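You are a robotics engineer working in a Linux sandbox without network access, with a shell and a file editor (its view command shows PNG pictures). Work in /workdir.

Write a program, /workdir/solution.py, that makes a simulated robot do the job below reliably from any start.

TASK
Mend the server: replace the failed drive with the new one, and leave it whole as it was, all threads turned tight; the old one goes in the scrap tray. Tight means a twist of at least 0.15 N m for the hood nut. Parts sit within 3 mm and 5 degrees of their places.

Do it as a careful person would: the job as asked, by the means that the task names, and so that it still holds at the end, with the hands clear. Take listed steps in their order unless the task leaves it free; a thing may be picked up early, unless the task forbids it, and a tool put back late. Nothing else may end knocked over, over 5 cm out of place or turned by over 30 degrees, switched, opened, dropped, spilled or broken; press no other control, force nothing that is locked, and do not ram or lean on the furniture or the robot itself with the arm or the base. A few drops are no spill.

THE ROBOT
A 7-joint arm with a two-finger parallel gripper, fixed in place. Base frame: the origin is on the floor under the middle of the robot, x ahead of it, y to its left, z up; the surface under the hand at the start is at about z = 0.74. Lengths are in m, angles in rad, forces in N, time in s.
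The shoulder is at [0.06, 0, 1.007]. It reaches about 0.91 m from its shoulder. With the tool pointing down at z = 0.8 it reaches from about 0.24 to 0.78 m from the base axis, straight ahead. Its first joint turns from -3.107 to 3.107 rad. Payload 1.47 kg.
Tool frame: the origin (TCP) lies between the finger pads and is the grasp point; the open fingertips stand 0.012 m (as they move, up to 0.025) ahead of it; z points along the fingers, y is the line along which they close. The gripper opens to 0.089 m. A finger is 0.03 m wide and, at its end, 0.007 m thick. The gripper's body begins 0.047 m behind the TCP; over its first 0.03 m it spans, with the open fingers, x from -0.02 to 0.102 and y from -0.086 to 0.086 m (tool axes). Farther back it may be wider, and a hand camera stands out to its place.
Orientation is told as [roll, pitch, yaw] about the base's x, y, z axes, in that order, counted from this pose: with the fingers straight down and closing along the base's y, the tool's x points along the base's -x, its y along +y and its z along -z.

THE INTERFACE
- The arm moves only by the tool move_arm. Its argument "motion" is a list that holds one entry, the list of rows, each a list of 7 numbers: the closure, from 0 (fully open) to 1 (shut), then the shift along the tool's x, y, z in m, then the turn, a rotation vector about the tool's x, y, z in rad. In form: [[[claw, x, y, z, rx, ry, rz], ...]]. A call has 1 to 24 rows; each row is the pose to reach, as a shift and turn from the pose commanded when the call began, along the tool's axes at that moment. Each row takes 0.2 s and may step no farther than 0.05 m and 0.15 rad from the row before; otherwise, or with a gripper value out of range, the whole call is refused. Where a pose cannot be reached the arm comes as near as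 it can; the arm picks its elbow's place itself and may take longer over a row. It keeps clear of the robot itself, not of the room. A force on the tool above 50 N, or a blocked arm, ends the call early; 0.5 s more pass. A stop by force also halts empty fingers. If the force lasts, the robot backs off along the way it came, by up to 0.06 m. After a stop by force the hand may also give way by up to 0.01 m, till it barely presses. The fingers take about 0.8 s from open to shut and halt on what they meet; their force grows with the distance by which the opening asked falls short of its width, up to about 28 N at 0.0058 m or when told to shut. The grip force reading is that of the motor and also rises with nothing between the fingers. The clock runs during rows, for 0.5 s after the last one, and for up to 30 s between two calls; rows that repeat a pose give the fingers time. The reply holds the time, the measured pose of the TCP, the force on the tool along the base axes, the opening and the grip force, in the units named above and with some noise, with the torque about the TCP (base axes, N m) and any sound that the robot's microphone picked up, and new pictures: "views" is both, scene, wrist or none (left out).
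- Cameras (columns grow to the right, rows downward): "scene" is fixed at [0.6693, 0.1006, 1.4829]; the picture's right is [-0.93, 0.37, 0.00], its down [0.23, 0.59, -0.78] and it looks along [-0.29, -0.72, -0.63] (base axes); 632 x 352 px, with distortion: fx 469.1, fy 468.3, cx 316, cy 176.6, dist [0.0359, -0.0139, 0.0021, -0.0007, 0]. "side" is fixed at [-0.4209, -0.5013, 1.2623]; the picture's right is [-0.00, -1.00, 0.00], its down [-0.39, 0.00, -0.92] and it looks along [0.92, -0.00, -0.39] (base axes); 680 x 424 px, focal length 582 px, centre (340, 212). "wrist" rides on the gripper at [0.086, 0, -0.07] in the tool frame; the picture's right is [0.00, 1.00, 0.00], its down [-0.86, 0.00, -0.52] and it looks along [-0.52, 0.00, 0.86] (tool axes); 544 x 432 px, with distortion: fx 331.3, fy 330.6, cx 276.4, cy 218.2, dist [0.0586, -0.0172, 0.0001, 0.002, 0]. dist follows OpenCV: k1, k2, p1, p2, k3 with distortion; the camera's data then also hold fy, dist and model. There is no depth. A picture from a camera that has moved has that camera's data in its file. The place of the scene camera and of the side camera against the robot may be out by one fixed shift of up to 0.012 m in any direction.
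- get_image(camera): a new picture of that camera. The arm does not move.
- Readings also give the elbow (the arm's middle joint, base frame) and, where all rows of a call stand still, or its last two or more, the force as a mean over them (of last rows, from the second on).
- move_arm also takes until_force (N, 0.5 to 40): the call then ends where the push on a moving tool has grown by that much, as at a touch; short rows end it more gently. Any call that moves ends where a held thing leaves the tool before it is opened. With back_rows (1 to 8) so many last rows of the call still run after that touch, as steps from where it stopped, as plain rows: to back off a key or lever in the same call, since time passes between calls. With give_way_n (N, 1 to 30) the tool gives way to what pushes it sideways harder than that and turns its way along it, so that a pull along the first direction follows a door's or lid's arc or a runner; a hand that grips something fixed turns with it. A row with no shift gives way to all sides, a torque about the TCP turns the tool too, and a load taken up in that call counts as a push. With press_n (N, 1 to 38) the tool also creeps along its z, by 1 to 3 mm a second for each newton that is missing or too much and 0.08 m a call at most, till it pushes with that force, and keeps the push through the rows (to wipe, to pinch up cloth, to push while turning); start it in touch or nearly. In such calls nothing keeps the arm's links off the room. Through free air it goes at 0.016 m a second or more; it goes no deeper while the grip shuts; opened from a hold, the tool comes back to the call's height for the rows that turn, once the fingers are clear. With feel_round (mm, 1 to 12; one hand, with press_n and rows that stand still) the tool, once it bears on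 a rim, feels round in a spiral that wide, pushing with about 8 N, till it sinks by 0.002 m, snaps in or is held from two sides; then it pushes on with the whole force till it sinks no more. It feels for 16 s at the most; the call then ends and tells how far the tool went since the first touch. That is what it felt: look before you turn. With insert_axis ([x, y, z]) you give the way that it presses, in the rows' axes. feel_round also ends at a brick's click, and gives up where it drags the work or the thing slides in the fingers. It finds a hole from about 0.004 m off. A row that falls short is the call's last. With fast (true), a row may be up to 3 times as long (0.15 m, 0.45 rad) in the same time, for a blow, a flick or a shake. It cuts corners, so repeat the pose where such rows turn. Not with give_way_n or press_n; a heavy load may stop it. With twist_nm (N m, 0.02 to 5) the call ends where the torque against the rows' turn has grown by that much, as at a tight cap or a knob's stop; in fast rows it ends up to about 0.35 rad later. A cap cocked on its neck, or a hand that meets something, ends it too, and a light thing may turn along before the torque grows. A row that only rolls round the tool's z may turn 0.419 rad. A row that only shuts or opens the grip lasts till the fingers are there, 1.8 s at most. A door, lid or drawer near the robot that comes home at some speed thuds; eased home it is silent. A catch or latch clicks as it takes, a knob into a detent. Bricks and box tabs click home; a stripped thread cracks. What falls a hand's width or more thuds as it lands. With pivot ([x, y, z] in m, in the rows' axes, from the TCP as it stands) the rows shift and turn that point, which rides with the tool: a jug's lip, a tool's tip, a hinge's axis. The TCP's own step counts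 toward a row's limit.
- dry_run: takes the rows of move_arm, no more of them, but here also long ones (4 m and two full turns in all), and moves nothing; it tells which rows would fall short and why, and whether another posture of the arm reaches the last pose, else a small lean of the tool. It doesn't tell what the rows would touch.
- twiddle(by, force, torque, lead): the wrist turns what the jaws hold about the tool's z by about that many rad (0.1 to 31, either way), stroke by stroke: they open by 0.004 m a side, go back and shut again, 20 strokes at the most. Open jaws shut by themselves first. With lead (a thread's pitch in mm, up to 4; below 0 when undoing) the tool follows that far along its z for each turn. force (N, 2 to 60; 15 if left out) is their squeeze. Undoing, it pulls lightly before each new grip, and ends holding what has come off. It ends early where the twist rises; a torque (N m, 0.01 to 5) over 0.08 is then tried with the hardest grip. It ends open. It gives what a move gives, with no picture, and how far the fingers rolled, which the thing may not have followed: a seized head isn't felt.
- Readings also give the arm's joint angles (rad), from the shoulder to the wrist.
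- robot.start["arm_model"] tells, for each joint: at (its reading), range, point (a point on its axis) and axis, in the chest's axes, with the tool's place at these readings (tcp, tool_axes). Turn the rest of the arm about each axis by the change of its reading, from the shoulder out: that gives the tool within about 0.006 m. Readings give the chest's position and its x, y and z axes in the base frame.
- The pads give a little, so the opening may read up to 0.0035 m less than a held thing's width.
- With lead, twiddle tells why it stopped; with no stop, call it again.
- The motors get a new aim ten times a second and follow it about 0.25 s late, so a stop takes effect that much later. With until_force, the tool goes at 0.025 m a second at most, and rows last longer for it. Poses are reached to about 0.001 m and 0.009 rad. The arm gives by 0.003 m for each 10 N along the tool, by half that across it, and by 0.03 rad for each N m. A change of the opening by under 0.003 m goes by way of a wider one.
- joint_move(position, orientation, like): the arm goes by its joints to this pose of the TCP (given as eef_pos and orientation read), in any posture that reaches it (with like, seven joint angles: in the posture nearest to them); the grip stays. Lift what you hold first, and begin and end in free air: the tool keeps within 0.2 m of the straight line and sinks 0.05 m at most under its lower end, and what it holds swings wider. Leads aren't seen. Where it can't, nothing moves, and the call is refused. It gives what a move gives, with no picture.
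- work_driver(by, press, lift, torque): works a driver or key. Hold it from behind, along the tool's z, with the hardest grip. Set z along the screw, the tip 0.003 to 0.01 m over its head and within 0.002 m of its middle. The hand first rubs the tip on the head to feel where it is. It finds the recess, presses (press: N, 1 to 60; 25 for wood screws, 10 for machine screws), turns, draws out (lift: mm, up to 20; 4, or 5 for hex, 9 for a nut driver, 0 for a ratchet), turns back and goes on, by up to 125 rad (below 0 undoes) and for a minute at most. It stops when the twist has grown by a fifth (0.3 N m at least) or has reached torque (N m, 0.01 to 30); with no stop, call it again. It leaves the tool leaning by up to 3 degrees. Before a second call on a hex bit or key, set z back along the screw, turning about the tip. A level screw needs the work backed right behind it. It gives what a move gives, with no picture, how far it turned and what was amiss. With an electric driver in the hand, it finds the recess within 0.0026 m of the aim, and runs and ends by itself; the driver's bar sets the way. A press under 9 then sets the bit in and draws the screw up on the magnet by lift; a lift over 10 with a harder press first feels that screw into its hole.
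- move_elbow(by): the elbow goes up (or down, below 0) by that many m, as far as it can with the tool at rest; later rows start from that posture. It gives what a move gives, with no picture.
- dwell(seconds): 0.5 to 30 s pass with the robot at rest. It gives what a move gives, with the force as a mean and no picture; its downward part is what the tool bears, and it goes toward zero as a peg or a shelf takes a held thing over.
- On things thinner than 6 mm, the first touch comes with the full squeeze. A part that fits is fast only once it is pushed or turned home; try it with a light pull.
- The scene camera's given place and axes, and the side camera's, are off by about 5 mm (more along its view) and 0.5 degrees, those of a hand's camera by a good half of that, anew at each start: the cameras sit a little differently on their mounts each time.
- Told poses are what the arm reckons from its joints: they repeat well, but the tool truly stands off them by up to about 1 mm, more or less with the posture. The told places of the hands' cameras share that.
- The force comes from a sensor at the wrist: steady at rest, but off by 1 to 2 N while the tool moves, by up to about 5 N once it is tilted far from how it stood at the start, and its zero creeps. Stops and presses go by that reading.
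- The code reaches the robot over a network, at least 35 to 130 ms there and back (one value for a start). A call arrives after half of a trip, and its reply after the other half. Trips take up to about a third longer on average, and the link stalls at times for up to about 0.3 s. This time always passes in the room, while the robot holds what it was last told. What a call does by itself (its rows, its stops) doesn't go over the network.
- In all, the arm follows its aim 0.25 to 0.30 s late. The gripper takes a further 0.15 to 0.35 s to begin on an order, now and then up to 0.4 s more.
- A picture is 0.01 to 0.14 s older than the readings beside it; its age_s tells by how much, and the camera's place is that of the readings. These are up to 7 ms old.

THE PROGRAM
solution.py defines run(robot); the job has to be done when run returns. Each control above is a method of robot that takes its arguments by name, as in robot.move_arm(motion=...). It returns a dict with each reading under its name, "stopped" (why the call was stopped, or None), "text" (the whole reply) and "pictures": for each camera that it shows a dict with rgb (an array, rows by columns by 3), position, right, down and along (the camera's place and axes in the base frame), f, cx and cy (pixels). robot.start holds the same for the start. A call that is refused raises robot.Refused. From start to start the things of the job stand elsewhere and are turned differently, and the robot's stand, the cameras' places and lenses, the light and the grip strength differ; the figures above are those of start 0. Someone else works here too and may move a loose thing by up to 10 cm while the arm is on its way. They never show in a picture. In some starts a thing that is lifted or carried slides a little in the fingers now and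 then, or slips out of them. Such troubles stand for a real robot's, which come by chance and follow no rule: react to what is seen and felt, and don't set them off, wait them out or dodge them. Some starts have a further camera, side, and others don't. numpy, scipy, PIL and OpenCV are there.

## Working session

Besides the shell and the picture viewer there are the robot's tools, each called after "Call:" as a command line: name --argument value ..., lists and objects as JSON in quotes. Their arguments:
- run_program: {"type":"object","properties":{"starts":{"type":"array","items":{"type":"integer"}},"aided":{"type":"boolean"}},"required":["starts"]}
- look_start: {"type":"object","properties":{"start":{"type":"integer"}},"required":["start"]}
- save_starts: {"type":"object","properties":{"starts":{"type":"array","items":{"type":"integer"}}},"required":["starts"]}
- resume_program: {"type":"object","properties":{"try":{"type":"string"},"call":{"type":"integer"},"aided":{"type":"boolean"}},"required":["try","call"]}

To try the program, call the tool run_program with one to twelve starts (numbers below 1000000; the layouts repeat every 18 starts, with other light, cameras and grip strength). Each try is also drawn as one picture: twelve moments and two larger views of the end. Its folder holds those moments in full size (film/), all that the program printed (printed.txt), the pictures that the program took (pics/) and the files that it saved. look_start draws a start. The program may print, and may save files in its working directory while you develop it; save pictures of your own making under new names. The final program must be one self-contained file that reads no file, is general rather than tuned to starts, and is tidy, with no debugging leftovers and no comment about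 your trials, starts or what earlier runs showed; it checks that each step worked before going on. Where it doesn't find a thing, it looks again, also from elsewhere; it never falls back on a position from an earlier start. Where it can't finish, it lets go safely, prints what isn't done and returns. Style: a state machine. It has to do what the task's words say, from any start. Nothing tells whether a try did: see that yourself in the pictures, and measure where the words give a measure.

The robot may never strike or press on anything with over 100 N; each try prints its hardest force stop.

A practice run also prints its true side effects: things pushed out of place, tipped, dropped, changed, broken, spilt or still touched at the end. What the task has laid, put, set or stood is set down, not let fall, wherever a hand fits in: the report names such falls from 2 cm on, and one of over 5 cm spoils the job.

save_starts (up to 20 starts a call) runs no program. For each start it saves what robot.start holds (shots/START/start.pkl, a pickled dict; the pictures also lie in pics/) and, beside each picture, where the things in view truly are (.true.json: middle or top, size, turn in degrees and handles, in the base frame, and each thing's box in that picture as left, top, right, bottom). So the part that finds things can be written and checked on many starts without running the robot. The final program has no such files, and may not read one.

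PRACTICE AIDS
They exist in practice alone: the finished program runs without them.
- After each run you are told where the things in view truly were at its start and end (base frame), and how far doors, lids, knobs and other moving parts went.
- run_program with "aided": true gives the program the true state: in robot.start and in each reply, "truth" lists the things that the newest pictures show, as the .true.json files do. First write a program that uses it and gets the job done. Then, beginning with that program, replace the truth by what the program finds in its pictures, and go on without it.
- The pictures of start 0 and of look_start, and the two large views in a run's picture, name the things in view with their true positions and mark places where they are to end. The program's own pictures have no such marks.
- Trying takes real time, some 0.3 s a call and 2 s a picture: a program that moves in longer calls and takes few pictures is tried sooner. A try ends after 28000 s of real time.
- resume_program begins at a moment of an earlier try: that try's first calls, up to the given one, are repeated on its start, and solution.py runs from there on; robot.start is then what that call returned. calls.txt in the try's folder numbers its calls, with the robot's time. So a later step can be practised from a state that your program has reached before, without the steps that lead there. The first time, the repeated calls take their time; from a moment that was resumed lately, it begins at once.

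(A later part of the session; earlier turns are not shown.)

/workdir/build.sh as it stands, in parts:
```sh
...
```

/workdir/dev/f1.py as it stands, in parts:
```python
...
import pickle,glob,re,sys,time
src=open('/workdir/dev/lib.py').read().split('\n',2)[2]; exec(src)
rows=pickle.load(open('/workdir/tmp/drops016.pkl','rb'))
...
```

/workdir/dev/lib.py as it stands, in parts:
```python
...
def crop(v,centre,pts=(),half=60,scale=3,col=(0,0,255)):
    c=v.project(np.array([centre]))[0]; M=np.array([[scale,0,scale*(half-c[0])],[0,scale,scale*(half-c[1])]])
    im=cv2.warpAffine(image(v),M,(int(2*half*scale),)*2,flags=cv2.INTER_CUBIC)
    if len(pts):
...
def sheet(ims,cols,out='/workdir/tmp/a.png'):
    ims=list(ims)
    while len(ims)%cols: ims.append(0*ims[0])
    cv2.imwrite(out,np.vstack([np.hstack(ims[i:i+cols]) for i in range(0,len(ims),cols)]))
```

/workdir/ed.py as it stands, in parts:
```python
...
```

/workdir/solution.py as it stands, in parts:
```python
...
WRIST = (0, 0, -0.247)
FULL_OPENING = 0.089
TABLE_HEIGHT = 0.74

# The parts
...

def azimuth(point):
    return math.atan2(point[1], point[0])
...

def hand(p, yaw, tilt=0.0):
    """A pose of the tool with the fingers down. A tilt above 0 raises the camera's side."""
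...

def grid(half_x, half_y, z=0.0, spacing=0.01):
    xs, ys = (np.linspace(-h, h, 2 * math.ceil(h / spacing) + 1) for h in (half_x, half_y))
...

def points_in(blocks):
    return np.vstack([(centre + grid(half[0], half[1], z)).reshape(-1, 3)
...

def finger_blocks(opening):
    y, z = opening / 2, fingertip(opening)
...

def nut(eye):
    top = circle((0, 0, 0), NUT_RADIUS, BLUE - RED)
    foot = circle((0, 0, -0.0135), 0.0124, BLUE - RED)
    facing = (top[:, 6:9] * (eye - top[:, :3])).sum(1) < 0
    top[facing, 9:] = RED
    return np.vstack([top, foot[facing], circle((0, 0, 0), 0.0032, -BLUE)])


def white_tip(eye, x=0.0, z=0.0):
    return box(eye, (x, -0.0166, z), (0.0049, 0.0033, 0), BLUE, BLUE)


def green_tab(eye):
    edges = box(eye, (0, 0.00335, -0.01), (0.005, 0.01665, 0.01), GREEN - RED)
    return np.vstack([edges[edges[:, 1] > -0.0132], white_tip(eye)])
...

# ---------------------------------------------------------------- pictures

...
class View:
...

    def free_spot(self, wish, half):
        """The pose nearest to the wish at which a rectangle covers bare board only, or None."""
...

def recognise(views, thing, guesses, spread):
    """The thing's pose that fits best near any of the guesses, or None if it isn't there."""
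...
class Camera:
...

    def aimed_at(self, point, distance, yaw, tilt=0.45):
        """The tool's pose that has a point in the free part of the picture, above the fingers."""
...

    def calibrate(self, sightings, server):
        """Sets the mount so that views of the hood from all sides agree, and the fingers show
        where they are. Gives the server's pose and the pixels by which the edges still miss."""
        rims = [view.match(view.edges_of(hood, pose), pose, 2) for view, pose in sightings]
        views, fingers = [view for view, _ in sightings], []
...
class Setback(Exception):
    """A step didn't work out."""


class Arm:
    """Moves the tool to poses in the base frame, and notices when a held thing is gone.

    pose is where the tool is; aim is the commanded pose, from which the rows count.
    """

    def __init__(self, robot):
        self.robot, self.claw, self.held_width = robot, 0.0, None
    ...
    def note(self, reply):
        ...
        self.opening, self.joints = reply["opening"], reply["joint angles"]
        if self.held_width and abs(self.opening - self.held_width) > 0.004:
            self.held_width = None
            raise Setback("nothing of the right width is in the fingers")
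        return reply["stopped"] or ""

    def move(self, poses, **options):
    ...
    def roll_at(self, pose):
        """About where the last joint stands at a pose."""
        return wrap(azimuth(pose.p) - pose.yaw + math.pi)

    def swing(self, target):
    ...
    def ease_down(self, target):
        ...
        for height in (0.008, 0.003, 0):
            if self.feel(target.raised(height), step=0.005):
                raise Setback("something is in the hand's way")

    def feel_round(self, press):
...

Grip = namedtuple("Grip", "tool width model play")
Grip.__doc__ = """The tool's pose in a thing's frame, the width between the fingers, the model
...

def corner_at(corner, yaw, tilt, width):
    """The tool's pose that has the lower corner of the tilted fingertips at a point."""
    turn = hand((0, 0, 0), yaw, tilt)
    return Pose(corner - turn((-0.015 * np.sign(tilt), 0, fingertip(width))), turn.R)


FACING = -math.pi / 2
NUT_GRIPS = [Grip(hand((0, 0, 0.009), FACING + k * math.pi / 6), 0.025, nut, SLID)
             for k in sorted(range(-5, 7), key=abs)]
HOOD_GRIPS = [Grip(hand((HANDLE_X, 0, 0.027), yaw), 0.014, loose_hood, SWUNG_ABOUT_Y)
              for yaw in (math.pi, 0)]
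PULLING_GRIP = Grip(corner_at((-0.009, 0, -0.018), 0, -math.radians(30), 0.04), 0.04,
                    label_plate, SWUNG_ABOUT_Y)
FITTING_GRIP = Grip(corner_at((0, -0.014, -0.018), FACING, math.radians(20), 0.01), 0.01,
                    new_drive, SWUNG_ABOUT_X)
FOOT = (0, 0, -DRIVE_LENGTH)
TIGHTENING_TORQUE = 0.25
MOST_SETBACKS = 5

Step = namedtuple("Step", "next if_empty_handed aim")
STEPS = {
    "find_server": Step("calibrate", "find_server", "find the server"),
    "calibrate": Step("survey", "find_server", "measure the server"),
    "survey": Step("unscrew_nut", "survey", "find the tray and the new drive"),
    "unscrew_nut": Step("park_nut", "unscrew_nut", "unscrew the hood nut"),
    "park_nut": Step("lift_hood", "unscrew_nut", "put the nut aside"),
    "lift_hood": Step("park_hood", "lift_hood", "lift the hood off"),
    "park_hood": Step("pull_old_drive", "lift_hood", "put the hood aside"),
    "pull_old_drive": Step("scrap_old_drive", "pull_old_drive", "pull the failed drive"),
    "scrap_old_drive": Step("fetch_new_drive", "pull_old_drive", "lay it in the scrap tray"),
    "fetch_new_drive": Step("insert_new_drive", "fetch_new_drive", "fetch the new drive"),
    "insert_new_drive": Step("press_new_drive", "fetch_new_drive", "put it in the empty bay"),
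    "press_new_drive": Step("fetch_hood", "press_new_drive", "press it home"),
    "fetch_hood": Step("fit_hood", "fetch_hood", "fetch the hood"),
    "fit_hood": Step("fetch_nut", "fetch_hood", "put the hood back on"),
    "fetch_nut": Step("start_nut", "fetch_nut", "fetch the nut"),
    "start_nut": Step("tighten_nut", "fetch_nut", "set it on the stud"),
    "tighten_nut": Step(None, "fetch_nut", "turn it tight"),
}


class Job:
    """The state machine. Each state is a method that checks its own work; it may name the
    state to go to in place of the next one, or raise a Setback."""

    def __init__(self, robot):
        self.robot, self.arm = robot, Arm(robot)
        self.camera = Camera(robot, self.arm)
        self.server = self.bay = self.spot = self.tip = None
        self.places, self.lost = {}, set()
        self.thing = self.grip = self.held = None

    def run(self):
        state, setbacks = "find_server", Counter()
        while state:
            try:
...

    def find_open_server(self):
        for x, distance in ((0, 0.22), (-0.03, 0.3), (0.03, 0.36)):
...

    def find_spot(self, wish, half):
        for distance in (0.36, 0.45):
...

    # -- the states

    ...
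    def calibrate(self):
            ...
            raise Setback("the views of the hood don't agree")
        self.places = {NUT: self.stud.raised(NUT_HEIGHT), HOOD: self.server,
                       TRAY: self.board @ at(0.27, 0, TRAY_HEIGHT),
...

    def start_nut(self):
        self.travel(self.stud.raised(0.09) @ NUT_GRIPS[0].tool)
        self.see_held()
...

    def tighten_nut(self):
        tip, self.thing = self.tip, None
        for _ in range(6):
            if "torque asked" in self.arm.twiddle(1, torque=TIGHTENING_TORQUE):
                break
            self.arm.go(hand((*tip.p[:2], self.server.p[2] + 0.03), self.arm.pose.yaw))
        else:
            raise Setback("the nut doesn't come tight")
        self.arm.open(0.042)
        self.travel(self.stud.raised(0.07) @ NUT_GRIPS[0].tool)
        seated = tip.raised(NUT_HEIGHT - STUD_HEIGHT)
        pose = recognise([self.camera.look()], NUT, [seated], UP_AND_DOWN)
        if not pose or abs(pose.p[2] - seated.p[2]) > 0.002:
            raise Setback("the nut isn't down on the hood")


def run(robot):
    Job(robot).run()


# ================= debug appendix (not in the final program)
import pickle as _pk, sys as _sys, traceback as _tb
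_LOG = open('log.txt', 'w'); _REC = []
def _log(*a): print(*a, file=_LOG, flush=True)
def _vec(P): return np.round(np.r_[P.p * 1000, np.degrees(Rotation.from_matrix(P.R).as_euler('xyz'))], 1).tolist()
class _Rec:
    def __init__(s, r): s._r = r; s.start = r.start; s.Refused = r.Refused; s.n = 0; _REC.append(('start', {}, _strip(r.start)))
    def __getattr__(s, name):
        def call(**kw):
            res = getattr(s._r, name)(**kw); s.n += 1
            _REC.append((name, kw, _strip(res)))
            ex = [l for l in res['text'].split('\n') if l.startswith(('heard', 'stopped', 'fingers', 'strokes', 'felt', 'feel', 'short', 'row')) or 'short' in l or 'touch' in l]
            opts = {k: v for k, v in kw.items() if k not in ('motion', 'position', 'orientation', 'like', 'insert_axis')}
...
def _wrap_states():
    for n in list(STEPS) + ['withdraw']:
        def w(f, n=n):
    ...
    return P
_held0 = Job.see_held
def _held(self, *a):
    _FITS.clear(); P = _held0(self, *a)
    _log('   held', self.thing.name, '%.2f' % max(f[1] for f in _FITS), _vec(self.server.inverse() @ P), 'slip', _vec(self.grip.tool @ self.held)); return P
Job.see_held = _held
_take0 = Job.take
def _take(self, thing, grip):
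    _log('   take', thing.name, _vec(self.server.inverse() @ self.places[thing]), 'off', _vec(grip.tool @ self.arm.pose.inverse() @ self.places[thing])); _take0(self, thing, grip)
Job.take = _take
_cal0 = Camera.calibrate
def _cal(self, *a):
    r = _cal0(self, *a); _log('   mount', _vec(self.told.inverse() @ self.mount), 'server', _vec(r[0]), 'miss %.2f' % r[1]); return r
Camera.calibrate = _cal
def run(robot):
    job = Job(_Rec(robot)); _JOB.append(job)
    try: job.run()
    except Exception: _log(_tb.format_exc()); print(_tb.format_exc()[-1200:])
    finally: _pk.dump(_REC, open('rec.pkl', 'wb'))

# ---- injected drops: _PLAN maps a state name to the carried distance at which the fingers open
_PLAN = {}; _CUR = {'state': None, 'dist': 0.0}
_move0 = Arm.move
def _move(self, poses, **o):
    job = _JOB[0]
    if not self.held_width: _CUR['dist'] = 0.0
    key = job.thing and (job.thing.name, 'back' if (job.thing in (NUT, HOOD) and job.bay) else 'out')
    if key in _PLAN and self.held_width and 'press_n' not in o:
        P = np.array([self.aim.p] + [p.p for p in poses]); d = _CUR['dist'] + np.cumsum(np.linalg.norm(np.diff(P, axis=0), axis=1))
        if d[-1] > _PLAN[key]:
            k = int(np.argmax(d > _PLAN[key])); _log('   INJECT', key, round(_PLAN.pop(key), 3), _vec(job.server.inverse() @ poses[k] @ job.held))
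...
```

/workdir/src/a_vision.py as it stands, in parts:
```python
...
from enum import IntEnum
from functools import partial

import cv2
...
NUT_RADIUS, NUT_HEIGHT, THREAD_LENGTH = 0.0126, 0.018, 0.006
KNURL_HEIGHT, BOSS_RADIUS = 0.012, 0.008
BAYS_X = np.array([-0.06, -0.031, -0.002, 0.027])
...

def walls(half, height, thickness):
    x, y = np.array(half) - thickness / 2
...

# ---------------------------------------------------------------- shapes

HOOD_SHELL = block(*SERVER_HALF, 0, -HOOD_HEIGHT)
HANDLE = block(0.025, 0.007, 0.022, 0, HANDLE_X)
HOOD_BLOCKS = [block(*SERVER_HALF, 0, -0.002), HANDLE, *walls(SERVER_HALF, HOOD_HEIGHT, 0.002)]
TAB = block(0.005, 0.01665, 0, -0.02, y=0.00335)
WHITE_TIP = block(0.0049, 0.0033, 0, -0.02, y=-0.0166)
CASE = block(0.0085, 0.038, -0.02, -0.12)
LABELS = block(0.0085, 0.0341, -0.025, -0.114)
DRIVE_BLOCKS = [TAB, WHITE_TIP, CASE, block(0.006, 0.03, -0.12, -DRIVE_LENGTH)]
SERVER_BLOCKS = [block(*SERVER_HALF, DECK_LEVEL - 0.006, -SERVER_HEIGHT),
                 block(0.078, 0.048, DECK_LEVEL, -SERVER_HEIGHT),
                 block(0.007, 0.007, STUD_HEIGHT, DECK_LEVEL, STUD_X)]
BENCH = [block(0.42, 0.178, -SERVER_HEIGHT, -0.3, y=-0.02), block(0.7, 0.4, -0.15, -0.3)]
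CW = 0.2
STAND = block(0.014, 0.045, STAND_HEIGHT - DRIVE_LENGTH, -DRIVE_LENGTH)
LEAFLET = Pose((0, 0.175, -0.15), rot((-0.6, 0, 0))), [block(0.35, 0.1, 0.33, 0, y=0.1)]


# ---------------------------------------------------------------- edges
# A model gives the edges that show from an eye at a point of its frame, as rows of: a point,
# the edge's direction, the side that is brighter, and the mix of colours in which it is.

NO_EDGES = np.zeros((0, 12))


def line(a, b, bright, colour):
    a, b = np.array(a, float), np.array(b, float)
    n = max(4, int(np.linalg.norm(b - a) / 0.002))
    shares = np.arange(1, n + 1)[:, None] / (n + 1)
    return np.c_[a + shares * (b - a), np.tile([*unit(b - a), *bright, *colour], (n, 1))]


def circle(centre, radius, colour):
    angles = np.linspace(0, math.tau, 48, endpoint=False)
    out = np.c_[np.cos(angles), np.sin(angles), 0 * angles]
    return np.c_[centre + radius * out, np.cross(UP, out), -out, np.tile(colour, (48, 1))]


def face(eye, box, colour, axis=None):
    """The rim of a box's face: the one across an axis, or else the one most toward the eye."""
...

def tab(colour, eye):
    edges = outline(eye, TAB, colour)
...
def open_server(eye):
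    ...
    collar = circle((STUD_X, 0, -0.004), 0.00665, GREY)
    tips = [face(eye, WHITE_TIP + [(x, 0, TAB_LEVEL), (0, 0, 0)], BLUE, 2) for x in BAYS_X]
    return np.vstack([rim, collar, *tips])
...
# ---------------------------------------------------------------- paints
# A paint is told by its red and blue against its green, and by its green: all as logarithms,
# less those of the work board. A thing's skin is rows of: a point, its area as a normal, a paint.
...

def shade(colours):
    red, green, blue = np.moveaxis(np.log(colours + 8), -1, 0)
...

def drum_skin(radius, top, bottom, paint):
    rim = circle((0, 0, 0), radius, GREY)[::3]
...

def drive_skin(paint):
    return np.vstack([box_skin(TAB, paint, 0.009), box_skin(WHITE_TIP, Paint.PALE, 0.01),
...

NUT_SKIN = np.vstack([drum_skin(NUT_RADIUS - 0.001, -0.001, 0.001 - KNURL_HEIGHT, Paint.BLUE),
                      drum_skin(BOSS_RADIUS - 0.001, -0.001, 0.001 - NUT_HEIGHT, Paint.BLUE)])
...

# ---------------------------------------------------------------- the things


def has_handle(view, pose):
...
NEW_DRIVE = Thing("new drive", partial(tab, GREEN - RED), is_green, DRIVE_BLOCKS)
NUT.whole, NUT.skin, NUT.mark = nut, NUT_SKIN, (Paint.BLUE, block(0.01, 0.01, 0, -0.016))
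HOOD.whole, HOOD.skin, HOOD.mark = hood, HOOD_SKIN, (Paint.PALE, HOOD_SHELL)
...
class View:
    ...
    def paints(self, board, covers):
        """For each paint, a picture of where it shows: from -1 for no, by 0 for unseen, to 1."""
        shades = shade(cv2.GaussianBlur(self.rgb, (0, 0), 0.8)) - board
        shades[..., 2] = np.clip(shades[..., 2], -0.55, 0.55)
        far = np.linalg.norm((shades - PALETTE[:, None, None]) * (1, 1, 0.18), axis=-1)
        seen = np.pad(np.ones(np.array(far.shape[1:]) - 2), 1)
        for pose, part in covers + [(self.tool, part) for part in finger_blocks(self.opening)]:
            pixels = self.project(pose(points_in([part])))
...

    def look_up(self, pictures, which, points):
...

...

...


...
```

View /workdir/tmp/a.png

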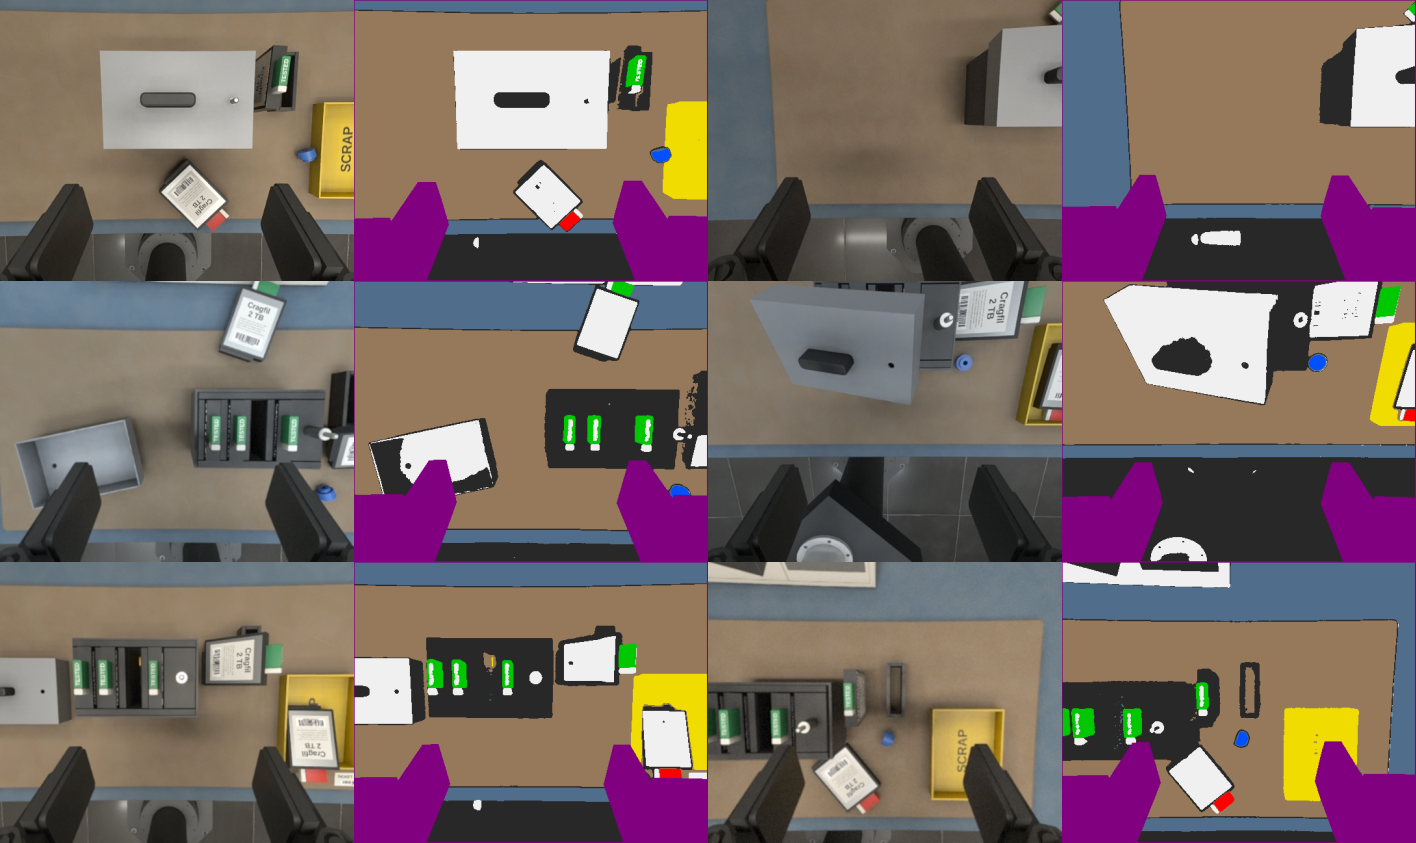

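```bash
cd /workdir && python - <<'E'
from ed import *
A.between("# A paint is told","def shade(",'''# A shade is red and blue against green, and green: all as logarithms, less those of the work
# board. A thing's skin is rows of: a point, the area round it as a normal, and its paint.

SHADES = {"board": (0, 0, 0), "table": (-0.31, 0.32, -0.27), "yellow": (0, -0.62, 0.47),
          "dark grey": (-0.12, 0.15, -0.55), "pale grey": (-0.16, 0.19, 0.55),
          "blue": (-0.5, 0.67, 0), "green": (-0.7, -0.18, -0.3), "red": (0.53, 0.14, -0.1)}
Paint = IntEnum("Paint", "dark pale grey blue green red", start=0)


''')
A.between("        shades = shade(cv2","    def look_up",'''        shades = shade(cv2.GaussianBlur(self.rgb, (0, 0), 0.8)) - board
        shades[..., 2] = np.clip(shades[..., 2], -0.55, 0.55)
        far = np.linalg.norm([(shades - known) * (1, 1, 0.18) for known in SHADES.values()], axis=-1)
        seen = np.pad(np.ones(np.array(far.shape[1:]) - 2), 1)
        for pose, part in covers + [(self.tool, part) for part in finger_blocks(self.opening)]:
            pixels = self.project(pose(points_in([part])))
            cv2.fillConvexPoly(seen, cv2.convexHull(pixels.astype(np.int32)), 0)
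        kinds = np.array([[paint.name in name for name in SHADES] for paint in Paint])
        return np.array([seen * np.clip((far[~kind].min(0) - far[kind].min(0)) / 0.06, -1, 1)
                         for kind in kinds], np.float32)

''')
A.between("def drum_skin","def drive_skin","")
A.between("NUT_SKIN =","\n\n# ---------------------------------------------------------------- the things",'''HOOD_SKIN = np.vstack([box_skin(HOOD_SHELL, Paint.grey, 0.02), box_skin(HANDLE, Paint.dark, 0.014),
                       box_skin(block(*SERVER_HALF, 0, 0), Paint.pale, 0.02, [2])[:54]])
''')
for a in 'PALE DARK BLUE GREEN RED'.split(): A.t=A.t.replace('Paint.'+a,'Paint.'+a.lower())
A.t=A.t.replace("nut, NUT_SKIN,","nut, None,")
save()
t=open('dev/lib.py').read().replace("    ims=list(ims)\n","    ims=[cv2.resize(i,ims[0].shape[1::-1]) for i in ims]\n").replace("(int(2*half*scale),)*2","(round(2*half*scale),)*2"); open('dev/lib.py','w').write(t)
E
export OMP_NUM_THREADS=1; python dev/f1.py nut >/dev/null & python dev/f1.py hood; wait; python -c "
import cv2,numpy as np
cv2.imwrite('tmp/a.png',np.vstack([cv2.imread('tmp/f_nut.png')[:240],cv2.imread('tmp/f_hoo.png')]))"
```

```text
mark [-19. -18.  24.] 19 5 v 4 share 0.92 gap -2.6 [-0.6  0.4  0.2] 0 true 0 other 0.10 0.40 128
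mark [ 32. -30. 135.] 20 5 v 4 share 0.09 gap -7.0 [-13.3 -88.7  13.9] 144 true 37 other -0.12 0.18 80
mark [-2. -4. 19.] 21 1 v 4 share 0.96 gap 0.6 [0.2 1.1 0.3] 0 true 0 other 0.64 0.94 180
mark [-32. -35.  -1.] 22 5 v 4 share 0.96 gap -2.9 [-0.1 -0.5  1.1] 0 true 0 other 0.70 1.00 180
mark [-24. -27.  -3.] 23 2 v 4 share 0.79 gap 0.9 [-0.2 -0.5  1.7] 3 true 4 other 0.10 0.25 147
mark [-29. -28.  17.] 24 3 v 4 share 0.96 gap 0.0 [0.1 0.3 0.8] 6 true 6 other 0.02 0.32 162
mark [ -2. -14.  20.] 25 4 v 4 share 1.00 gap 0.0 [-0.5 -0.   0.7] 0 true 0 other 0.70 1.00 180
mark [-64. -69.  -9.] 26 2 v 2 share 0.13 gap -27.1 [-14.5 -15.4 -47.3] 32 true 6 other 0.00 0.00 32
mark [ 6. -8. -6.] 27 3 v 3 share 0.37 gap -35.2 [34.6 -1.2 20.8] 105 true 180 other 0.02 0.32 115
mark [ 17.  24. -29.] 28 2 v 3 share 0.61 gap -57.4 [ 21.3  28.7 -31.5] 15 true 180 other 0.08 0.38 110
mark [19. -3. -5.] 29 1 v 3 share 0.48 gap -49.8 [ 11.3  18.2 -33.3] 11 true 180 other 0.11 0.41 110
mark [-16. -36.  22.] 34 2 v 4 share 0.87 gap 1.2 [ 0.8 -0.2  1.2] 4 true 4 other 0.60 0.90 176
```

View /workdir/tmp/a.png

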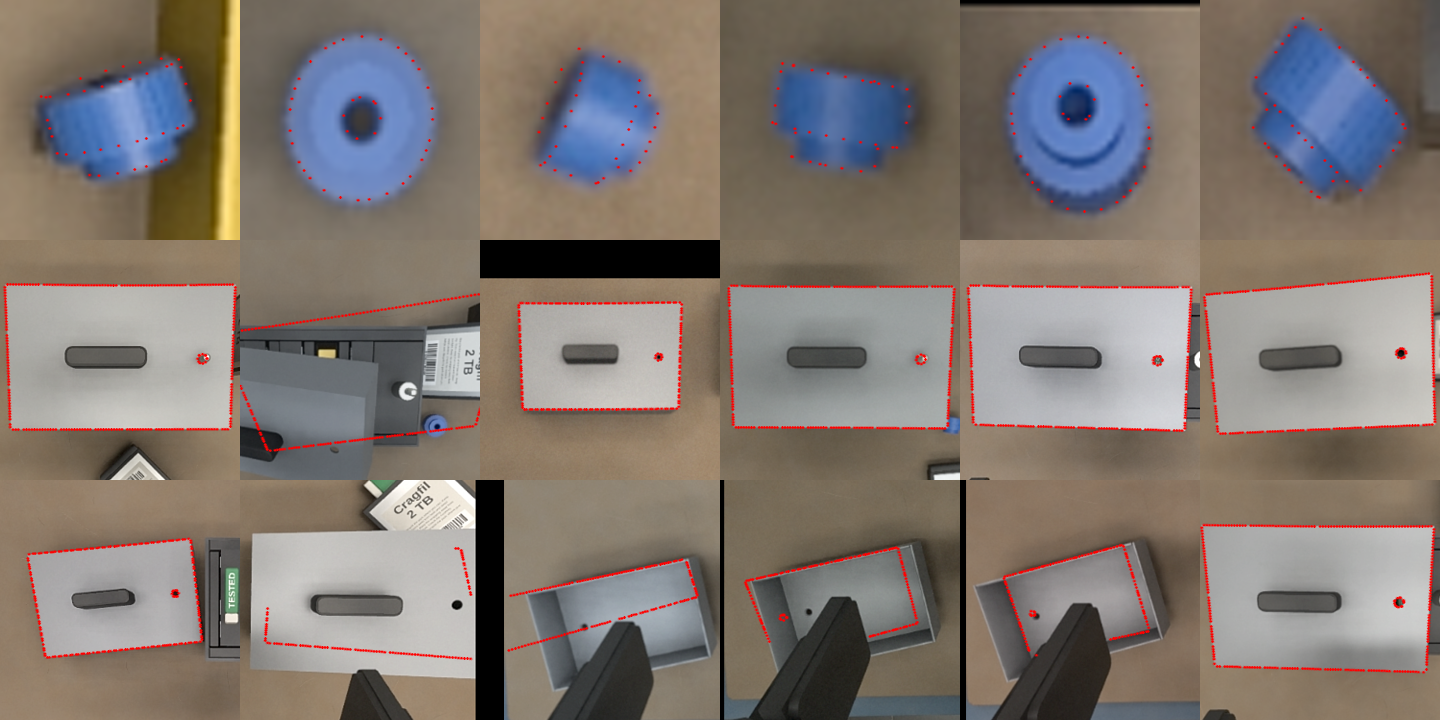

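```bash
cd /workdir && python - <<'E'
from ed import *
A.sub("from functools import partial\n","from functools import cache, partial\n")
A.sub("FULL_OPENING = 0.089\n","FULL_OPENING = 0.089\nFACING = -math.pi / 2  # the hand's yaw against the server's, with the camera on the far side\n")
A.sub("KNURL_HEIGHT, BOSS_RADIUS = 0.012, 0.008","KNURL_HEIGHT, BOSS_RADIUS = 0.0128, 0.008")
A.sub("def grid(half_x",'''def corner_at(corner, yaw, tilt, width):
    """The tool's pose that has the lower corner of the tilted fingertips at a point."""
    turn = hand((0, 0, 0), yaw, tilt)
    return Pose(corner - turn((-0.015 * np.sign(tilt), 0, fingertip(width))), turn.R)


def backed_off(tool, distance):
    """The tool drawn back as nearly upward as a thing between its fingers allows."""
    closing = tool.R[:, 1]
    return Pose(tool.p + distance * unit(UP - closing[2] * closing), tool.R)


def grid(half_x''')
A.between("def walls(half","def points_in",'''def walls(half, top, bottom, thickness):
    x, y = np.array(half) - thickness / 2
    return [wall for side in (-1, 1)
            for wall in (block(thickness / 2, half[1], top, bottom, x=side * x),
                         block(half[0], thickness / 2, top, bottom, y=side * y))]


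''')
A.between("def finger_blocks(opening):","# ---------------------------------------------------------------- edges",'''# ---------------------------------------------------------------- shapes

HOOD_SHELL = block(*SERVER_HALF, 0, -HOOD_HEIGHT)
HANDLE = block(0.025, 0.007, 0.022, 0, HANDLE_X)
HOOD_BLOCKS = [block(*SERVER_HALF, 0, -0.002), HANDLE, *walls(SERVER_HALF, 0, -HOOD_HEIGHT, 0.002)]
NUT_BLOCK = block(NUT_RADIUS, NUT_RADIUS, 0, -NUT_HEIGHT)
TAB = block(0.005, 0.01665, 0, -0.02, y=0.00335)
WHITE_TIP = block(0.0049, 0.0033, 0, -0.02, y=-0.0166)
CASE = block(0.0085, 0.038, -0.02, -0.12)
LABELS = block(0.0085, 0.0341, -0.025, -0.114)
DRIVE_BLOCKS = [TAB, WHITE_TIP, CASE, block(0.006, 0.03, -0.12, -DRIVE_LENGTH)]
STAND_BLOCKS = walls((0.015, 0.045), STAND_HEIGHT - DRIVE_LENGTH, -DRIVE_LENGTH, 0.005)
TRAY_BLOCKS = [block(*TRAY_HALF, TRAY_WALL - TRAY_HEIGHT, -TRAY_HEIGHT),
               *walls(TRAY_HALF, 0, -TRAY_HEIGHT, TRAY_WALL)]
BENCH_BLOCKS = [block(0.42, 0.178, -SERVER_HEIGHT, -0.3, y=-0.02),
                block(0.7, 0.4, -SERVER_HEIGHT - BOARD_THICKNESS, -0.3)]
SERVER_BLOCKS = [*walls(SERVER_HALF, -HOOD_HEIGHT - 0.002, -SERVER_HEIGHT, 0.012),
                 block(0.021, 0.048, DECK_LEVEL, -SERVER_HEIGHT, 0.058),
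                 block(0.006, 0.006, -0.004, DECK_LEVEL, STUD_X),
                 block(0.002, 0.002, STUD_HEIGHT, -0.004, STUD_X)]
LEAFLET = Pose((0, 0.175, -0.15), rot((-0.6, 0, 0)))  # it leans back behind the board
LEAFLET_BLOCKS = [block(0.35, 0.1, 0.33, 0, y=0.1)]


def finger_blocks(opening):
    y, z = opening / 2, fingertip(opening)
    return [part for side in (-1, 1)
            for part in (block(0.015, 0.004, z, z - 0.06, y=side * (y + 0.004)),
                         block(0.017, 0.012, z - 0.022, z - 0.08, y=side * (y + 0.02)))]


@cache
def hand_points(opening):
    """Points in the fingers, and points in the gripper's body, the wrist and the camera."""
    body = [block(0.02, 0.05 + 0.4 * opening, -0.047, -0.08),
            block(0.05, 0.05, -0.08, -0.25, -0.008), block(0.02, 0.016, -0.062, -0.1, 0.085)]
    points = points_in(body)
    return points_in(finger_blocks(opening)), points[gaps(points, body) > -0.001]


''')
A.between("def nut(eye):","def tab(colour",'''def nut(eye):
    def clear_of(edges, radius, top, bottom):
        rays = edges[:, :3] + np.linspace(-0.03, 0.03, 61)[:, None, None] * unit(edges[:, :3] - eye)
        inside = (np.hypot(rays[..., 0], rays[..., 1]) < radius) & (rays[..., 2] < top - 0.0002)
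        return edges[~(inside & (rays[..., 2] > bottom + 0.0002)).any(0)]

    knurl, boss = (NUT_RADIUS, 0, -KNURL_HEIGHT), (BOSS_RADIUS, -KNURL_HEIGHT, -NUT_HEIGHT)
    hole = circle((0, 0, 0 if eye[2] > 0 else -NUT_HEIGHT), 0.0032, -BLUE)
    return np.vstack([clear_of(drum(eye, *knurl, BLUE - RED, RED), *boss),
                      clear_of(drum(eye, *boss, BLUE - RED), *knurl),
                      hole if abs(unit(eye)[2]) > 0.6 else NO_EDGES])


''')
A.between("HOOD_SKIN = ","# ---------------------------------------------------------------- pictures",'''def hood_skin():
    top = box_skin(HOOD_SHELL, Paint.pale, 0.02, [2])
    return np.vstack([top[top[:, 5] > 0], box_skin(HOOD_SHELL, Paint.grey, 0.02),
                      box_skin(HANDLE, Paint.dark, 0.014)])


def has_handle(view, pose):
    handle = view.colours(pose(grid(0.015, 0.003, 0.018, 0.003) + (HANDLE_X, 0, 0)))
    return np.median(handle) < 0.75 * np.median(view.colours(pose(grid(0.07, 0.04))))


def has_nut(view, pose):
    return has_handle(view, pose) and is_blue(view, pose @ at(STUD_X, 0, NUT_HEIGHT))


def is_blue(view, pose):
    return view.tint(pose(grid(0.008, 0.008, -0.006, 0.004)), BLUE, RED) > 0.08


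def is_green(view, pose):
    return view.tint(pose(grid(0.004, 0.014, 0, 0.002) + (0, 0.004, 0)), GREEN, RED) > 0.1


def is_red(view, pose):
    return view.tint(pose(grid(0.004, 0.014, 0, 0.002) + (0, 0.004, 0)), RED, GREEN) > 0.2


def has_tabs(view, pose):
    return sum(is_green(view, pose @ bay) for bay in BAYS) >= len(BAYS) - 1


def is_yellow(view, pose):
    return view.tint(pose(grid(0.05, 0.07, -0.02)), GREEN, BLUE) > 0.2


def any_colour(view, pose):
    return True


# ---------------------------------------------------------------- the things

BAYS = [at(x, 0, TAB_LEVEL) for x in BAYS_X]
X_AXIS, Y_AXIS, _ = np.eye(3)
UPRIGHT, UPSIDE_DOWN = np.eye(3), rot(math.pi * X_AXIS)
X_UP, X_DOWN, Y_UP, Y_DOWN = (rot(axis * math.pi / 2)
                              for axis in (-Y_AXIS, Y_AXIS, X_AXIS, -X_AXIS))

# How far a fit may move a thing along and turn it about two level axes and the upright one.
ON_A_LEVEL = (0.005, 0.005, 0, 0, 0, 0.05)
AT_ANY_LEVEL = (0.005, 0.005, 0.005, 0, 0, 0.05)
ANY_WAY = (0.005, 0.005, 0.005, 0.05, 0.05, 0.05)
UP_AND_DOWN = (0, 0, 0.005, 0, 0, 0)
SLID = (0.0001, 0.0005, 0.005, 0, 0, 0)
SLID_AND_SWUNG = (0.002, 0.001, 0.005, 0.005, 0.05, 0.005)


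@dataclass
class Grip:
    tool: Pose                  # the tool's pose in the frame of the thing
    width: float

    @property
    def opening(self):
        return min(self.width + 0.015, FULL_OPENING)


@dataclass(eq=False)
class Thing:
    name: str
    model: callable             # its edges when it stands upright
    check: callable             # tests its colours
    blocks: list = ()           # its shape
    cell: float = 0.0015        # how finely it is searched for
    turn: float = math.pi       # by how much it can turn before it looks the same
    resting: tuple = ON_A_LEVEL


@dataclass(eq=False, kw_only=True)
class Part(Thing):
    """A thing that is carried, and so may come to lie any way."""

    whole: callable             # its edges from any side
    skin: np.ndarray
    mark: tuple                 # a paint and a block by which it is spotted
    sides: tuple                # the ways it can rest, the best for setting it down first
    grips: list                 # the grips in which the job is done
    pinches: list               # other places to hold it by: a point, an axis and a width
    play: tuple = SLID_AND_SWUNG
    spot: tuple = (0.15, -0.1)  # where on the board it is best put aside

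    @property
    def points(self):
        return points_in(self.blocks)

    def resting_at(self, spot, side):
        """Its pose when it rests in the middle of a spot."""
        points = self.points @ side.T
        middle = (points.min(0) + points.max(0)) / 2
        return spot @ Pose((-middle[0], -middle[1], -points[:, 2].min()), side)

    def grips_at(self, pose):
        """All grips from above on its pinches, with the fingertips clear of what it lies on."""
        floor, grips = pose(self.points)[:, 2].min() + 0.0015, []
        for (point, axis, width), way in product(self.pinches, (1, -1)):
            y = way * pose.R @ axis
            if abs(y[2]) > 0.7:
                continue
            x = unit(np.cross(y, UP))
            for tilt in np.radians((0, 15, -15, 30, -30, 45, 55, 62)):
                turn = np.c_[x, y, np.cross(x, y)] @ rot((0, tilt, 0)) @ FINGERS_DOWN
                tool = Pose(pose(point) - turn[:, 2] * (fingertip(width) - 0.011), turn)
                lowest = tool(hand_points(width)[0])[:, 2].min()
                if lowest > floor - 0.014:
                    tool = backed_off(tool, max(floor - lowest, 0))
                    grips.append(Grip(pose.inverse() @ tool, width))
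        return grips


def drive_part(name, colour, check, paint, sides, grips):
    pinches = ([((0, 0, z), Y_AXIS, 0.076) for z in (-0.06, -0.045, -0.08, -0.105)]
               + [((0, 0, z), Y_AXIS, 0.04) for z in (-0.007, -0.002)]
               + [((0, y, z), X_AXIS, 0.017) for z in (-0.045, -0.075, -0.11)
                  for y in (-0.025, 0.025)]
               + [((0, y, -0.006), X_AXIS, 0.01) for y in (0, -0.012, 0.012)])
    return Part(name, partial(tab, colour), check, DRIVE_BLOCKS, whole=partial(drive, colour),
                skin=drive_skin(paint), mark=(paint, TAB), sides=sides, grips=grips,
                pinches=pinches)


CLOSED_SERVER = Thing("server", hood_top, has_nut, cell=0.004, resting=AT_ANY_LEVEL)
OPEN_SERVER = Thing("open server", open_server, has_tabs, turn=0.6)
STUD = Thing("stud", stud_tip, any_colour, cell=0.0005, turn=0)
TRAY = Thing("scrap tray", tray, is_yellow, TRAY_BLOCKS, 0.003, math.pi / 2)
NUT = Part(
    "nut", nut, is_blue, [NUT_BLOCK], turn=0, whole=nut, play=SLID,
    skin=box_skin(NUT_BLOCK, Paint.blue, 0.009), mark=(Paint.blue, NUT_BLOCK),
    sides=(UPRIGHT, X_UP, UPSIDE_DOWN),
    grips=[Grip(hand((0, 0, 0.009), FACING + k * math.pi / 6), 0.025)
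           for k in sorted(range(-5, 7), key=abs)],
    pinches=[((0, 0, -KNURL_HEIGHT / 2), rot(UP * k * math.pi / 6) @ Y_AXIS, 0.025)
             for k in range(6)] + [((0, 0, -NUT_HEIGHT / 2), UP, NUT_HEIGHT)])
HOOD = Part(
    "hood", hood, has_handle, HOOD_BLOCKS, 0.003, math.pi / 2, AT_ANY_LEVEL, whole=hood,
    skin=hood_skin(), mark=(Paint.pale, HOOD_SHELL), spot=(-0.22, -0.02),
    sides=(UPRIGHT, Y_UP, Y_DOWN, UPSIDE_DOWN),
    grips=[Grip(hand((HANDLE_X, 0, 0.027), yaw), 0.014) for yaw in (math.pi, 0)],
    pinches=[((HANDLE_X, 0, 0.014), Y_AXIS, 0.014), ((HANDLE_X, 0, 0.014), X_AXIS, 0.05)]
    + [((x, y, -0.028), X_AXIS, 0.002) for y in (0, -0.025, 0.025) for x in (-0.081, 0.081)])
OLD_DRIVE = drive_part(
    "failed drive", RED - GREEN, is_red, Paint.red, (X_UP, X_DOWN, UPRIGHT, Y_UP, Y_DOWN),
    [Grip(at(0, 0, 0, yaw) @ corner_at((-0.009, 0, -0.018), 0, -math.radians(30), 0.04), 0.04)
     for yaw in (0, math.pi)])
NEW_DRIVE = drive_part(
    "new drive", GREEN - RED, is_green, Paint.green, (UPRIGHT, X_UP, X_DOWN, Y_UP, Y_DOWN),
    [Grip(corner_at((0, -0.014, -0.018), FACING, math.radians(20), 0.01), 0.01)])


''')
A.sub("from functools import cache, partial\n","from functools import cache, partial\nfrom itertools import product\n")
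A.sub("    tips = [face(eye, WHITE_TIP + [(x, 0, TAB_LEVEL), (0, 0, 0)], BLUE, 2) for x in BAYS_X]","    tips = [face(eye, WHITE_TIP + [bay.p, (0, 0, 0)], BLUE, 2) for bay in BAYS]")
A.between("    def free_spot(self","def recognise",'''    def free_spots(self, wish, radius, but):
        """Spots near the wish, nearest first, round which the board is bare but for a thing."""
        spacing, (pose, blocks) = 0.005, but
        places = grid(0.2, 0.15, 0, spacing)
        colours = cv2.blur(self.colours(wish(places)), (3, 3))
        hues, shown = unit(colours), self.shows(wish(places))
        bare = shown & (np.linalg.norm(hues - np.median(hues[shown], 0), axis=-1) < 0.07)
        bare |= maximum_filter(hidden(pose.inverse()(self.camera.p),
                                      (pose.inverse() @ wish)(places), blocks), 7)
        free = minimum_filter(bare, 2 * round(radius / spacing) + 1, mode="constant")
        spots = []
        for place in sorted(places[free], key=np.linalg.norm):
            if all(np.linalg.norm(place - spot) > 0.04 for spot in spots):
                spots.append(place)
        return [wish @ Pose(spot) for spot in spots[:6]]


def fit(views, model, guess, spread, reaches=(10, 5, 3, 2), pivot=None):
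    """The model's pose near a guess, and the share of its edges that the views show there."""
    x, pivot = np.zeros(6), pivot or guess.upright()
    lever = pivot.inverse() @ guess
    for reach in reaches:
        pose = pivot.nudged(x) @ lever
        edges = [view.edges_of(model, pose) for view in views]
        if min(map(len, edges)) < 6:
            return guess, 0.0
        parts = [view.match(seen, pose, reach) for view, seen in zip(views, edges)]

        def misses(nudge):
            return np.concatenate([part(pivot.nudged(nudge) @ lever) for part in parts])

        x = robust_solve(misses, x, spread, reach / 2)
    return pivot.nudged(x) @ lever, np.sum(np.abs(misses(x)) < 1) / sum(map(len, edges))


''')
A.between("def blurred(","def agreement(",'''# ---------------------------------------------------------------- finding a part that lies any way

def blurred(pictures, pixels):
    return np.array([cv2.GaussianBlur(picture, (0, 0), pixels) for picture in pictures])


def marks(views, paints, part, around, radius, heights):
    """Where, at these heights over a pose, the views best show the paint of a part's mark."""
    paint, (_, half) = part.mark
    spacing = np.median(half) / 2
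    points = around(np.stack([grid(radius, radius, z, spacing)
                              for z in np.arange(*heights, spacing)]))
    votes = np.mean([view.look_up(blurred(np.maximum(seen[[paint]], 0), 1200 * spacing), 0, points)
                     for view, seen in zip(views, paints)], 0)
    peaks = (votes == maximum_filter(votes, 7)) & (votes > 0.15)
    return points[peaks][np.argsort(-votes[peaks])]


''')
A.sub("CW * whole","0.2 * whole")
A.t=A.t[:A.t.index("def likely_poses")]+A.t[A.t.index("def likely_poses"):].replace("thing","part")
A.between("    return [(Pose(p, R) @ Pose(-centre), score)",None,'''    return [Pose(p, R) @ Pose(-centre) for p, R in zip(places[:, 0], turns[:, 0])]


def levelled(pose):
    """The pose with its most upright axis set exactly upright."""
    up = np.round(pose.R[2] / np.abs(pose.R[2]).max() * 0.5001)
    return Pose(pose.p, rot(np.cross(pose.R @ up, UP)) @ pose.R) if abs(pose.R[2] @ up) < 1 else pose


def resting_pose(views, paints, part, mark, board, obstacles):
    """The part's pose that best fits the views and rests on something, or None."""
    points, centre = part.points, part.mark[1][0]

    def judged(guess, spread, reaches=(10, 5, 3, 2)):
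        seeing = [view for view in views if len(view.edges_of(part.whole, guess)) >= 6]
        if len(seeing) < 2:
            return -1, guess
        pose, share = fit(seeing, part.whole, guess, spread, reaches)
        gap = min(gaps((place.inverse() @ pose)(points), blocks).min()
                  for place, blocks in obstacles)
        return share - 30 * np.clip(abs(gap) - 0.001, 0, 0.01) - 0.06 * (spread is ANY_WAY), pose

    def best(fits):
        return max(fits, key=lambda found: found[0])

    fits = [judged(guess, ANY_WAY) for guess in likely_poses(views, paints, part, mark)]
    for side, k in product(part.sides, range(12)):
        rest = part.resting_at(board @ at(0, 0, 0, k * math.pi / 6), side)
        shift, coarse = mark - rest(centre), round(700 * np.median(part.mark[1][1]))
        shift[2] *= shift[2] > 0.06
        fits.append(judged(Pose(rest.p + shift, rest.R), AT_ANY_LEVEL, (coarse, 10, 5, 3, 2)))
    pose = best(fits)[1]
    for twin in (pose, pose @ at(0, 0, 0, math.pi)):
        fits += [judged(twin, ANY_WAY), judged(levelled(twin), AT_ANY_LEVEL)]
    score, pose = best(fits)
    return pose if score > 0.5 else None
''')
A.sub('''    up = np.round(pose.R[2] / np.abs(pose.R[2]).max() * 0.5001)
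    return Pose(pose.p, rot(np.cross(pose.R @ up, UP)) @ pose.R) if abs(pose.R[2] @ up) < 1 else pose
''','''    axis = pose.R[:, np.abs(pose.R[2]).argmax()]
    turn = Rotation.align_vectors(UP, axis * np.sign(axis[2]))[0]
    return Pose(pose.p, turn.as_matrix() @ pose.R)
''')

# ---------------- job
B.between("    def aimed_at(self","    def calibrate(self, sightings",'''    def aimed_at(self, point, distance, yaw, tilt=0.45, roll=0.0):
        """The tool's pose that has a point in the free part of the picture, above the fingers."""
        turn = at(0, 0, 0, yaw).nudged((0, 0, 0, roll, 0, 0)) @ hand((0, 0, 0), 0, tilt)
        return Pose(point - turn(self.told((0, -0.17 * distance, distance))), turn.R)

''')
B.sub("view.edges_of(hood, pose)","view.edges_of(hood_top, pose)")
B.sub('''    """A step didn't work out."""
''','''    """A step didn't work out."""


class Awkward(Setback):
    """A part lies so that it can't be taken in a grip that the job needs."""

    def __init__(self, part):
        super().__init__(f"the {part.name} lies awkwardly")
        self.part = part
''')
B.sub('''        if self.held_width and abs(self.opening - self.held_width) > 0.004:
            self.held_width = None
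            raise Setback("nothing of the right width is in the fingers")
        return reply["stopped"] or ""
''','''        stop = reply["stopped"] or ""
        if self.held_width and (abs(self.opening - self.held_width) > 0.004 or "left the" in stop):
            self.held_width = None
            raise Setback("the part isn't in the fingers")
        return stop
''')
B.sub('''        return wrap(azimuth(pose.p) - pose.yaw + math.pi)
''','''        return wrap(azimuth(pose(WRIST) - SHOULDER) - pose.yaw + math.pi)

    def strain(self, pose):
        """How near a pose is to the limits of the arm: 0 for well within, 1 for at them."""
        stretch = np.linalg.norm(pose(WRIST) - SHOULDER)
        return max(0, (stretch - 0.66) / 0.04, (0.35 - stretch) / 0.1,
                   (abs(self.roll_at(pose)) - 2.3) / 0.5, (math.acos(-pose.R[2, 2] * 0.999) - 1) / 0.2)
''')
B.sub('''            if self.feel(target.raised(height), step=0.005):
                raise Setback("something is in the hand's way")
''','''            if self.feel(backed_off(target, height), step=0.005):
                if np.linalg.norm(self.pose.p - target.p) > 0.0025:
                    raise Setback("something is in the hand's way")
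''')
B.between("Grip = namedtuple(","    def find_open_server(self):",'''FOOT = (0, 0, -DRIVE_LENGTH)
TIGHTENING_TORQUE = 0.25
MOST_SETBACKS = 7
LOOKOUTS = [at(x, y, 0.06) for x in (-0.25, -0.1, 0.1, 0.25) for y in (-0.08, 0.09)]

Step = namedtuple("Step", "next if_empty_handed aim")
STEPS = {
    "find_server": Step("calibrate", "find_server", "find the server"),
    "calibrate": Step("survey", "find_server", "measure the server"),
    "survey": Step("unscrew_nut", "survey", "find the tray and the new drive"),
    "unscrew_nut": Step("park_nut", "unscrew_nut", "unscrew the hood nut"),
    "park_nut": Step("lift_hood", "unscrew_nut", "put the nut aside"),
    "lift_hood": Step("park_hood", "lift_hood", "lift the hood off"),
    "park_hood": Step("pull_old_drive", "lift_hood", "put the hood aside"),
    "pull_old_drive": Step("scrap_old_drive", "pull_old_drive", "pull the failed drive"),
    "scrap_old_drive": Step("fetch_new_drive", "pull_old_drive", "lay it in the scrap tray"),
    "fetch_new_drive": Step("insert_new_drive", "fetch_new_drive", "fetch the new drive"),
    "insert_new_drive": Step("press_new_drive", "fetch_new_drive", "put it in the empty bay"),
    "press_new_drive": Step("fetch_hood", "fetch_new_drive", "press it home"),
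    "fetch_hood": Step("fit_hood", "fetch_hood", "fetch the hood"),
    "fit_hood": Step("fetch_nut", "fetch_hood", "put the hood back on"),
    "fetch_nut": Step("start_nut", "fetch_nut", "fetch the nut"),
    "start_nut": Step("tighten_nut", "fetch_nut", "set it on the stud"),
    "tighten_nut": Step("done", "fetch_nut", "turn it tight"),
}
DETOUR = {
    "lift_awkward_part": Step("set_part_right", "resume", "lift a part that lies awkwardly"),
    "set_part_right": Step("resume", "resume", "set that part down better"),
}


class Job:
    """The state machine. Each state is a method that checks its own work; it may name the
    state to go to in place of the next one, or raise a Setback."""

    def __init__(self, robot):
        self.robot, self.arm = robot, Arm(robot)
        self.camera = Camera(robot, self.arm)
        self.server = self.stand = self.bay = self.tip = self.board_shade = None
        self.places, self.lost = {}, set()
        self.part = self.grip = self.held = self.targets = self.awkward = None
        self.setbacks, self.random = Counter(), np.random.default_rng(0)

    def run(self):
        state = step = "find_server"
        while state != "done" and max(self.setbacks.values(), default=0) < MOST_SETBACKS:
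            entry = (STEPS | DETOUR)[state]
            try:
                state = getattr(self, state)() or entry.next
            except (Setback, self.robot.Refused) as trouble:
                print(f"Trying to {entry.aim}: {trouble}")
                self.setbacks[state] += 1
                if isinstance(trouble, Awkward):
                    state, self.awkward = "lift_awkward_part", trouble.part
                elif not self.arm.held_width:
                    self.note_loss()
                    state = entry.if_empty_handed
            state = step if state == "resume" else state
            step = step if state in DETOUR else state
        self.withdraw()
        left = list(STEPS)[list(STEPS).index(step):] if step in STEPS else []
        print("Not done: " + "; ".join(STEPS[s].aim for s in left) if left else "Job done.")

    # -- getting about

    @property
    def board(self):
        return self.server.raised(-SERVER_HEIGHT)

    @property
    def stud(self):
        return self.server @ at(STUD_X, 0, 0)

    @property
    def good_drives(self):
        return [self.server @ bay for bay in BAYS if bay is not self.bay]

    def obstacles(self, but):
        """The poses and blocks of all that is known to stand on the bench, but for one thing."""
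        return ([(self.server, SERVER_BLOCKS + BENCH_BLOCKS)]
                + [(pose, DRIVE_BLOCKS) for pose in self.good_drives]
                + [(self.stand, STAND_BLOCKS)] * bool(self.stand)
                + [(pose, thing.blocks) for thing, pose in self.places.items()
                   if thing is not but and thing not in self.lost])

    def clear_height(self, *tools):
        """The TCP's height at which the hand and what it holds pass over everything, turned as
        it is now or as at any of these poses."""
        top = max([self.server.p[2] + 0.022] + [
            pose(points_in(thing.blocks))[:, 2].max() for thing, pose in self.places.items()
            if thing is not self.part and thing not in self.lost])
        hangs = [tool.p[2] - (tool @ self.held)(self.part.points)[:, 2].min()
                 for tool in (self.arm.pose, *tools) if self.part]
        return top + 0.015 + max([0.03] + hangs)

    def rise(self, step=0.02, *tools):
        height = self.clear_height(*tools)
        if self.arm.pose.p[2] < height - 0.005:
            self.arm.go(self.arm.aim.at_height(height), step)

    def travel(self, target):
        self.rise(0.02, target)
        if abs(self.arm.joints[2]) > 0.7:
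            self.arm.raise_elbow()
        above = target.at_height(max(target.p[2], self.clear_height(target)))
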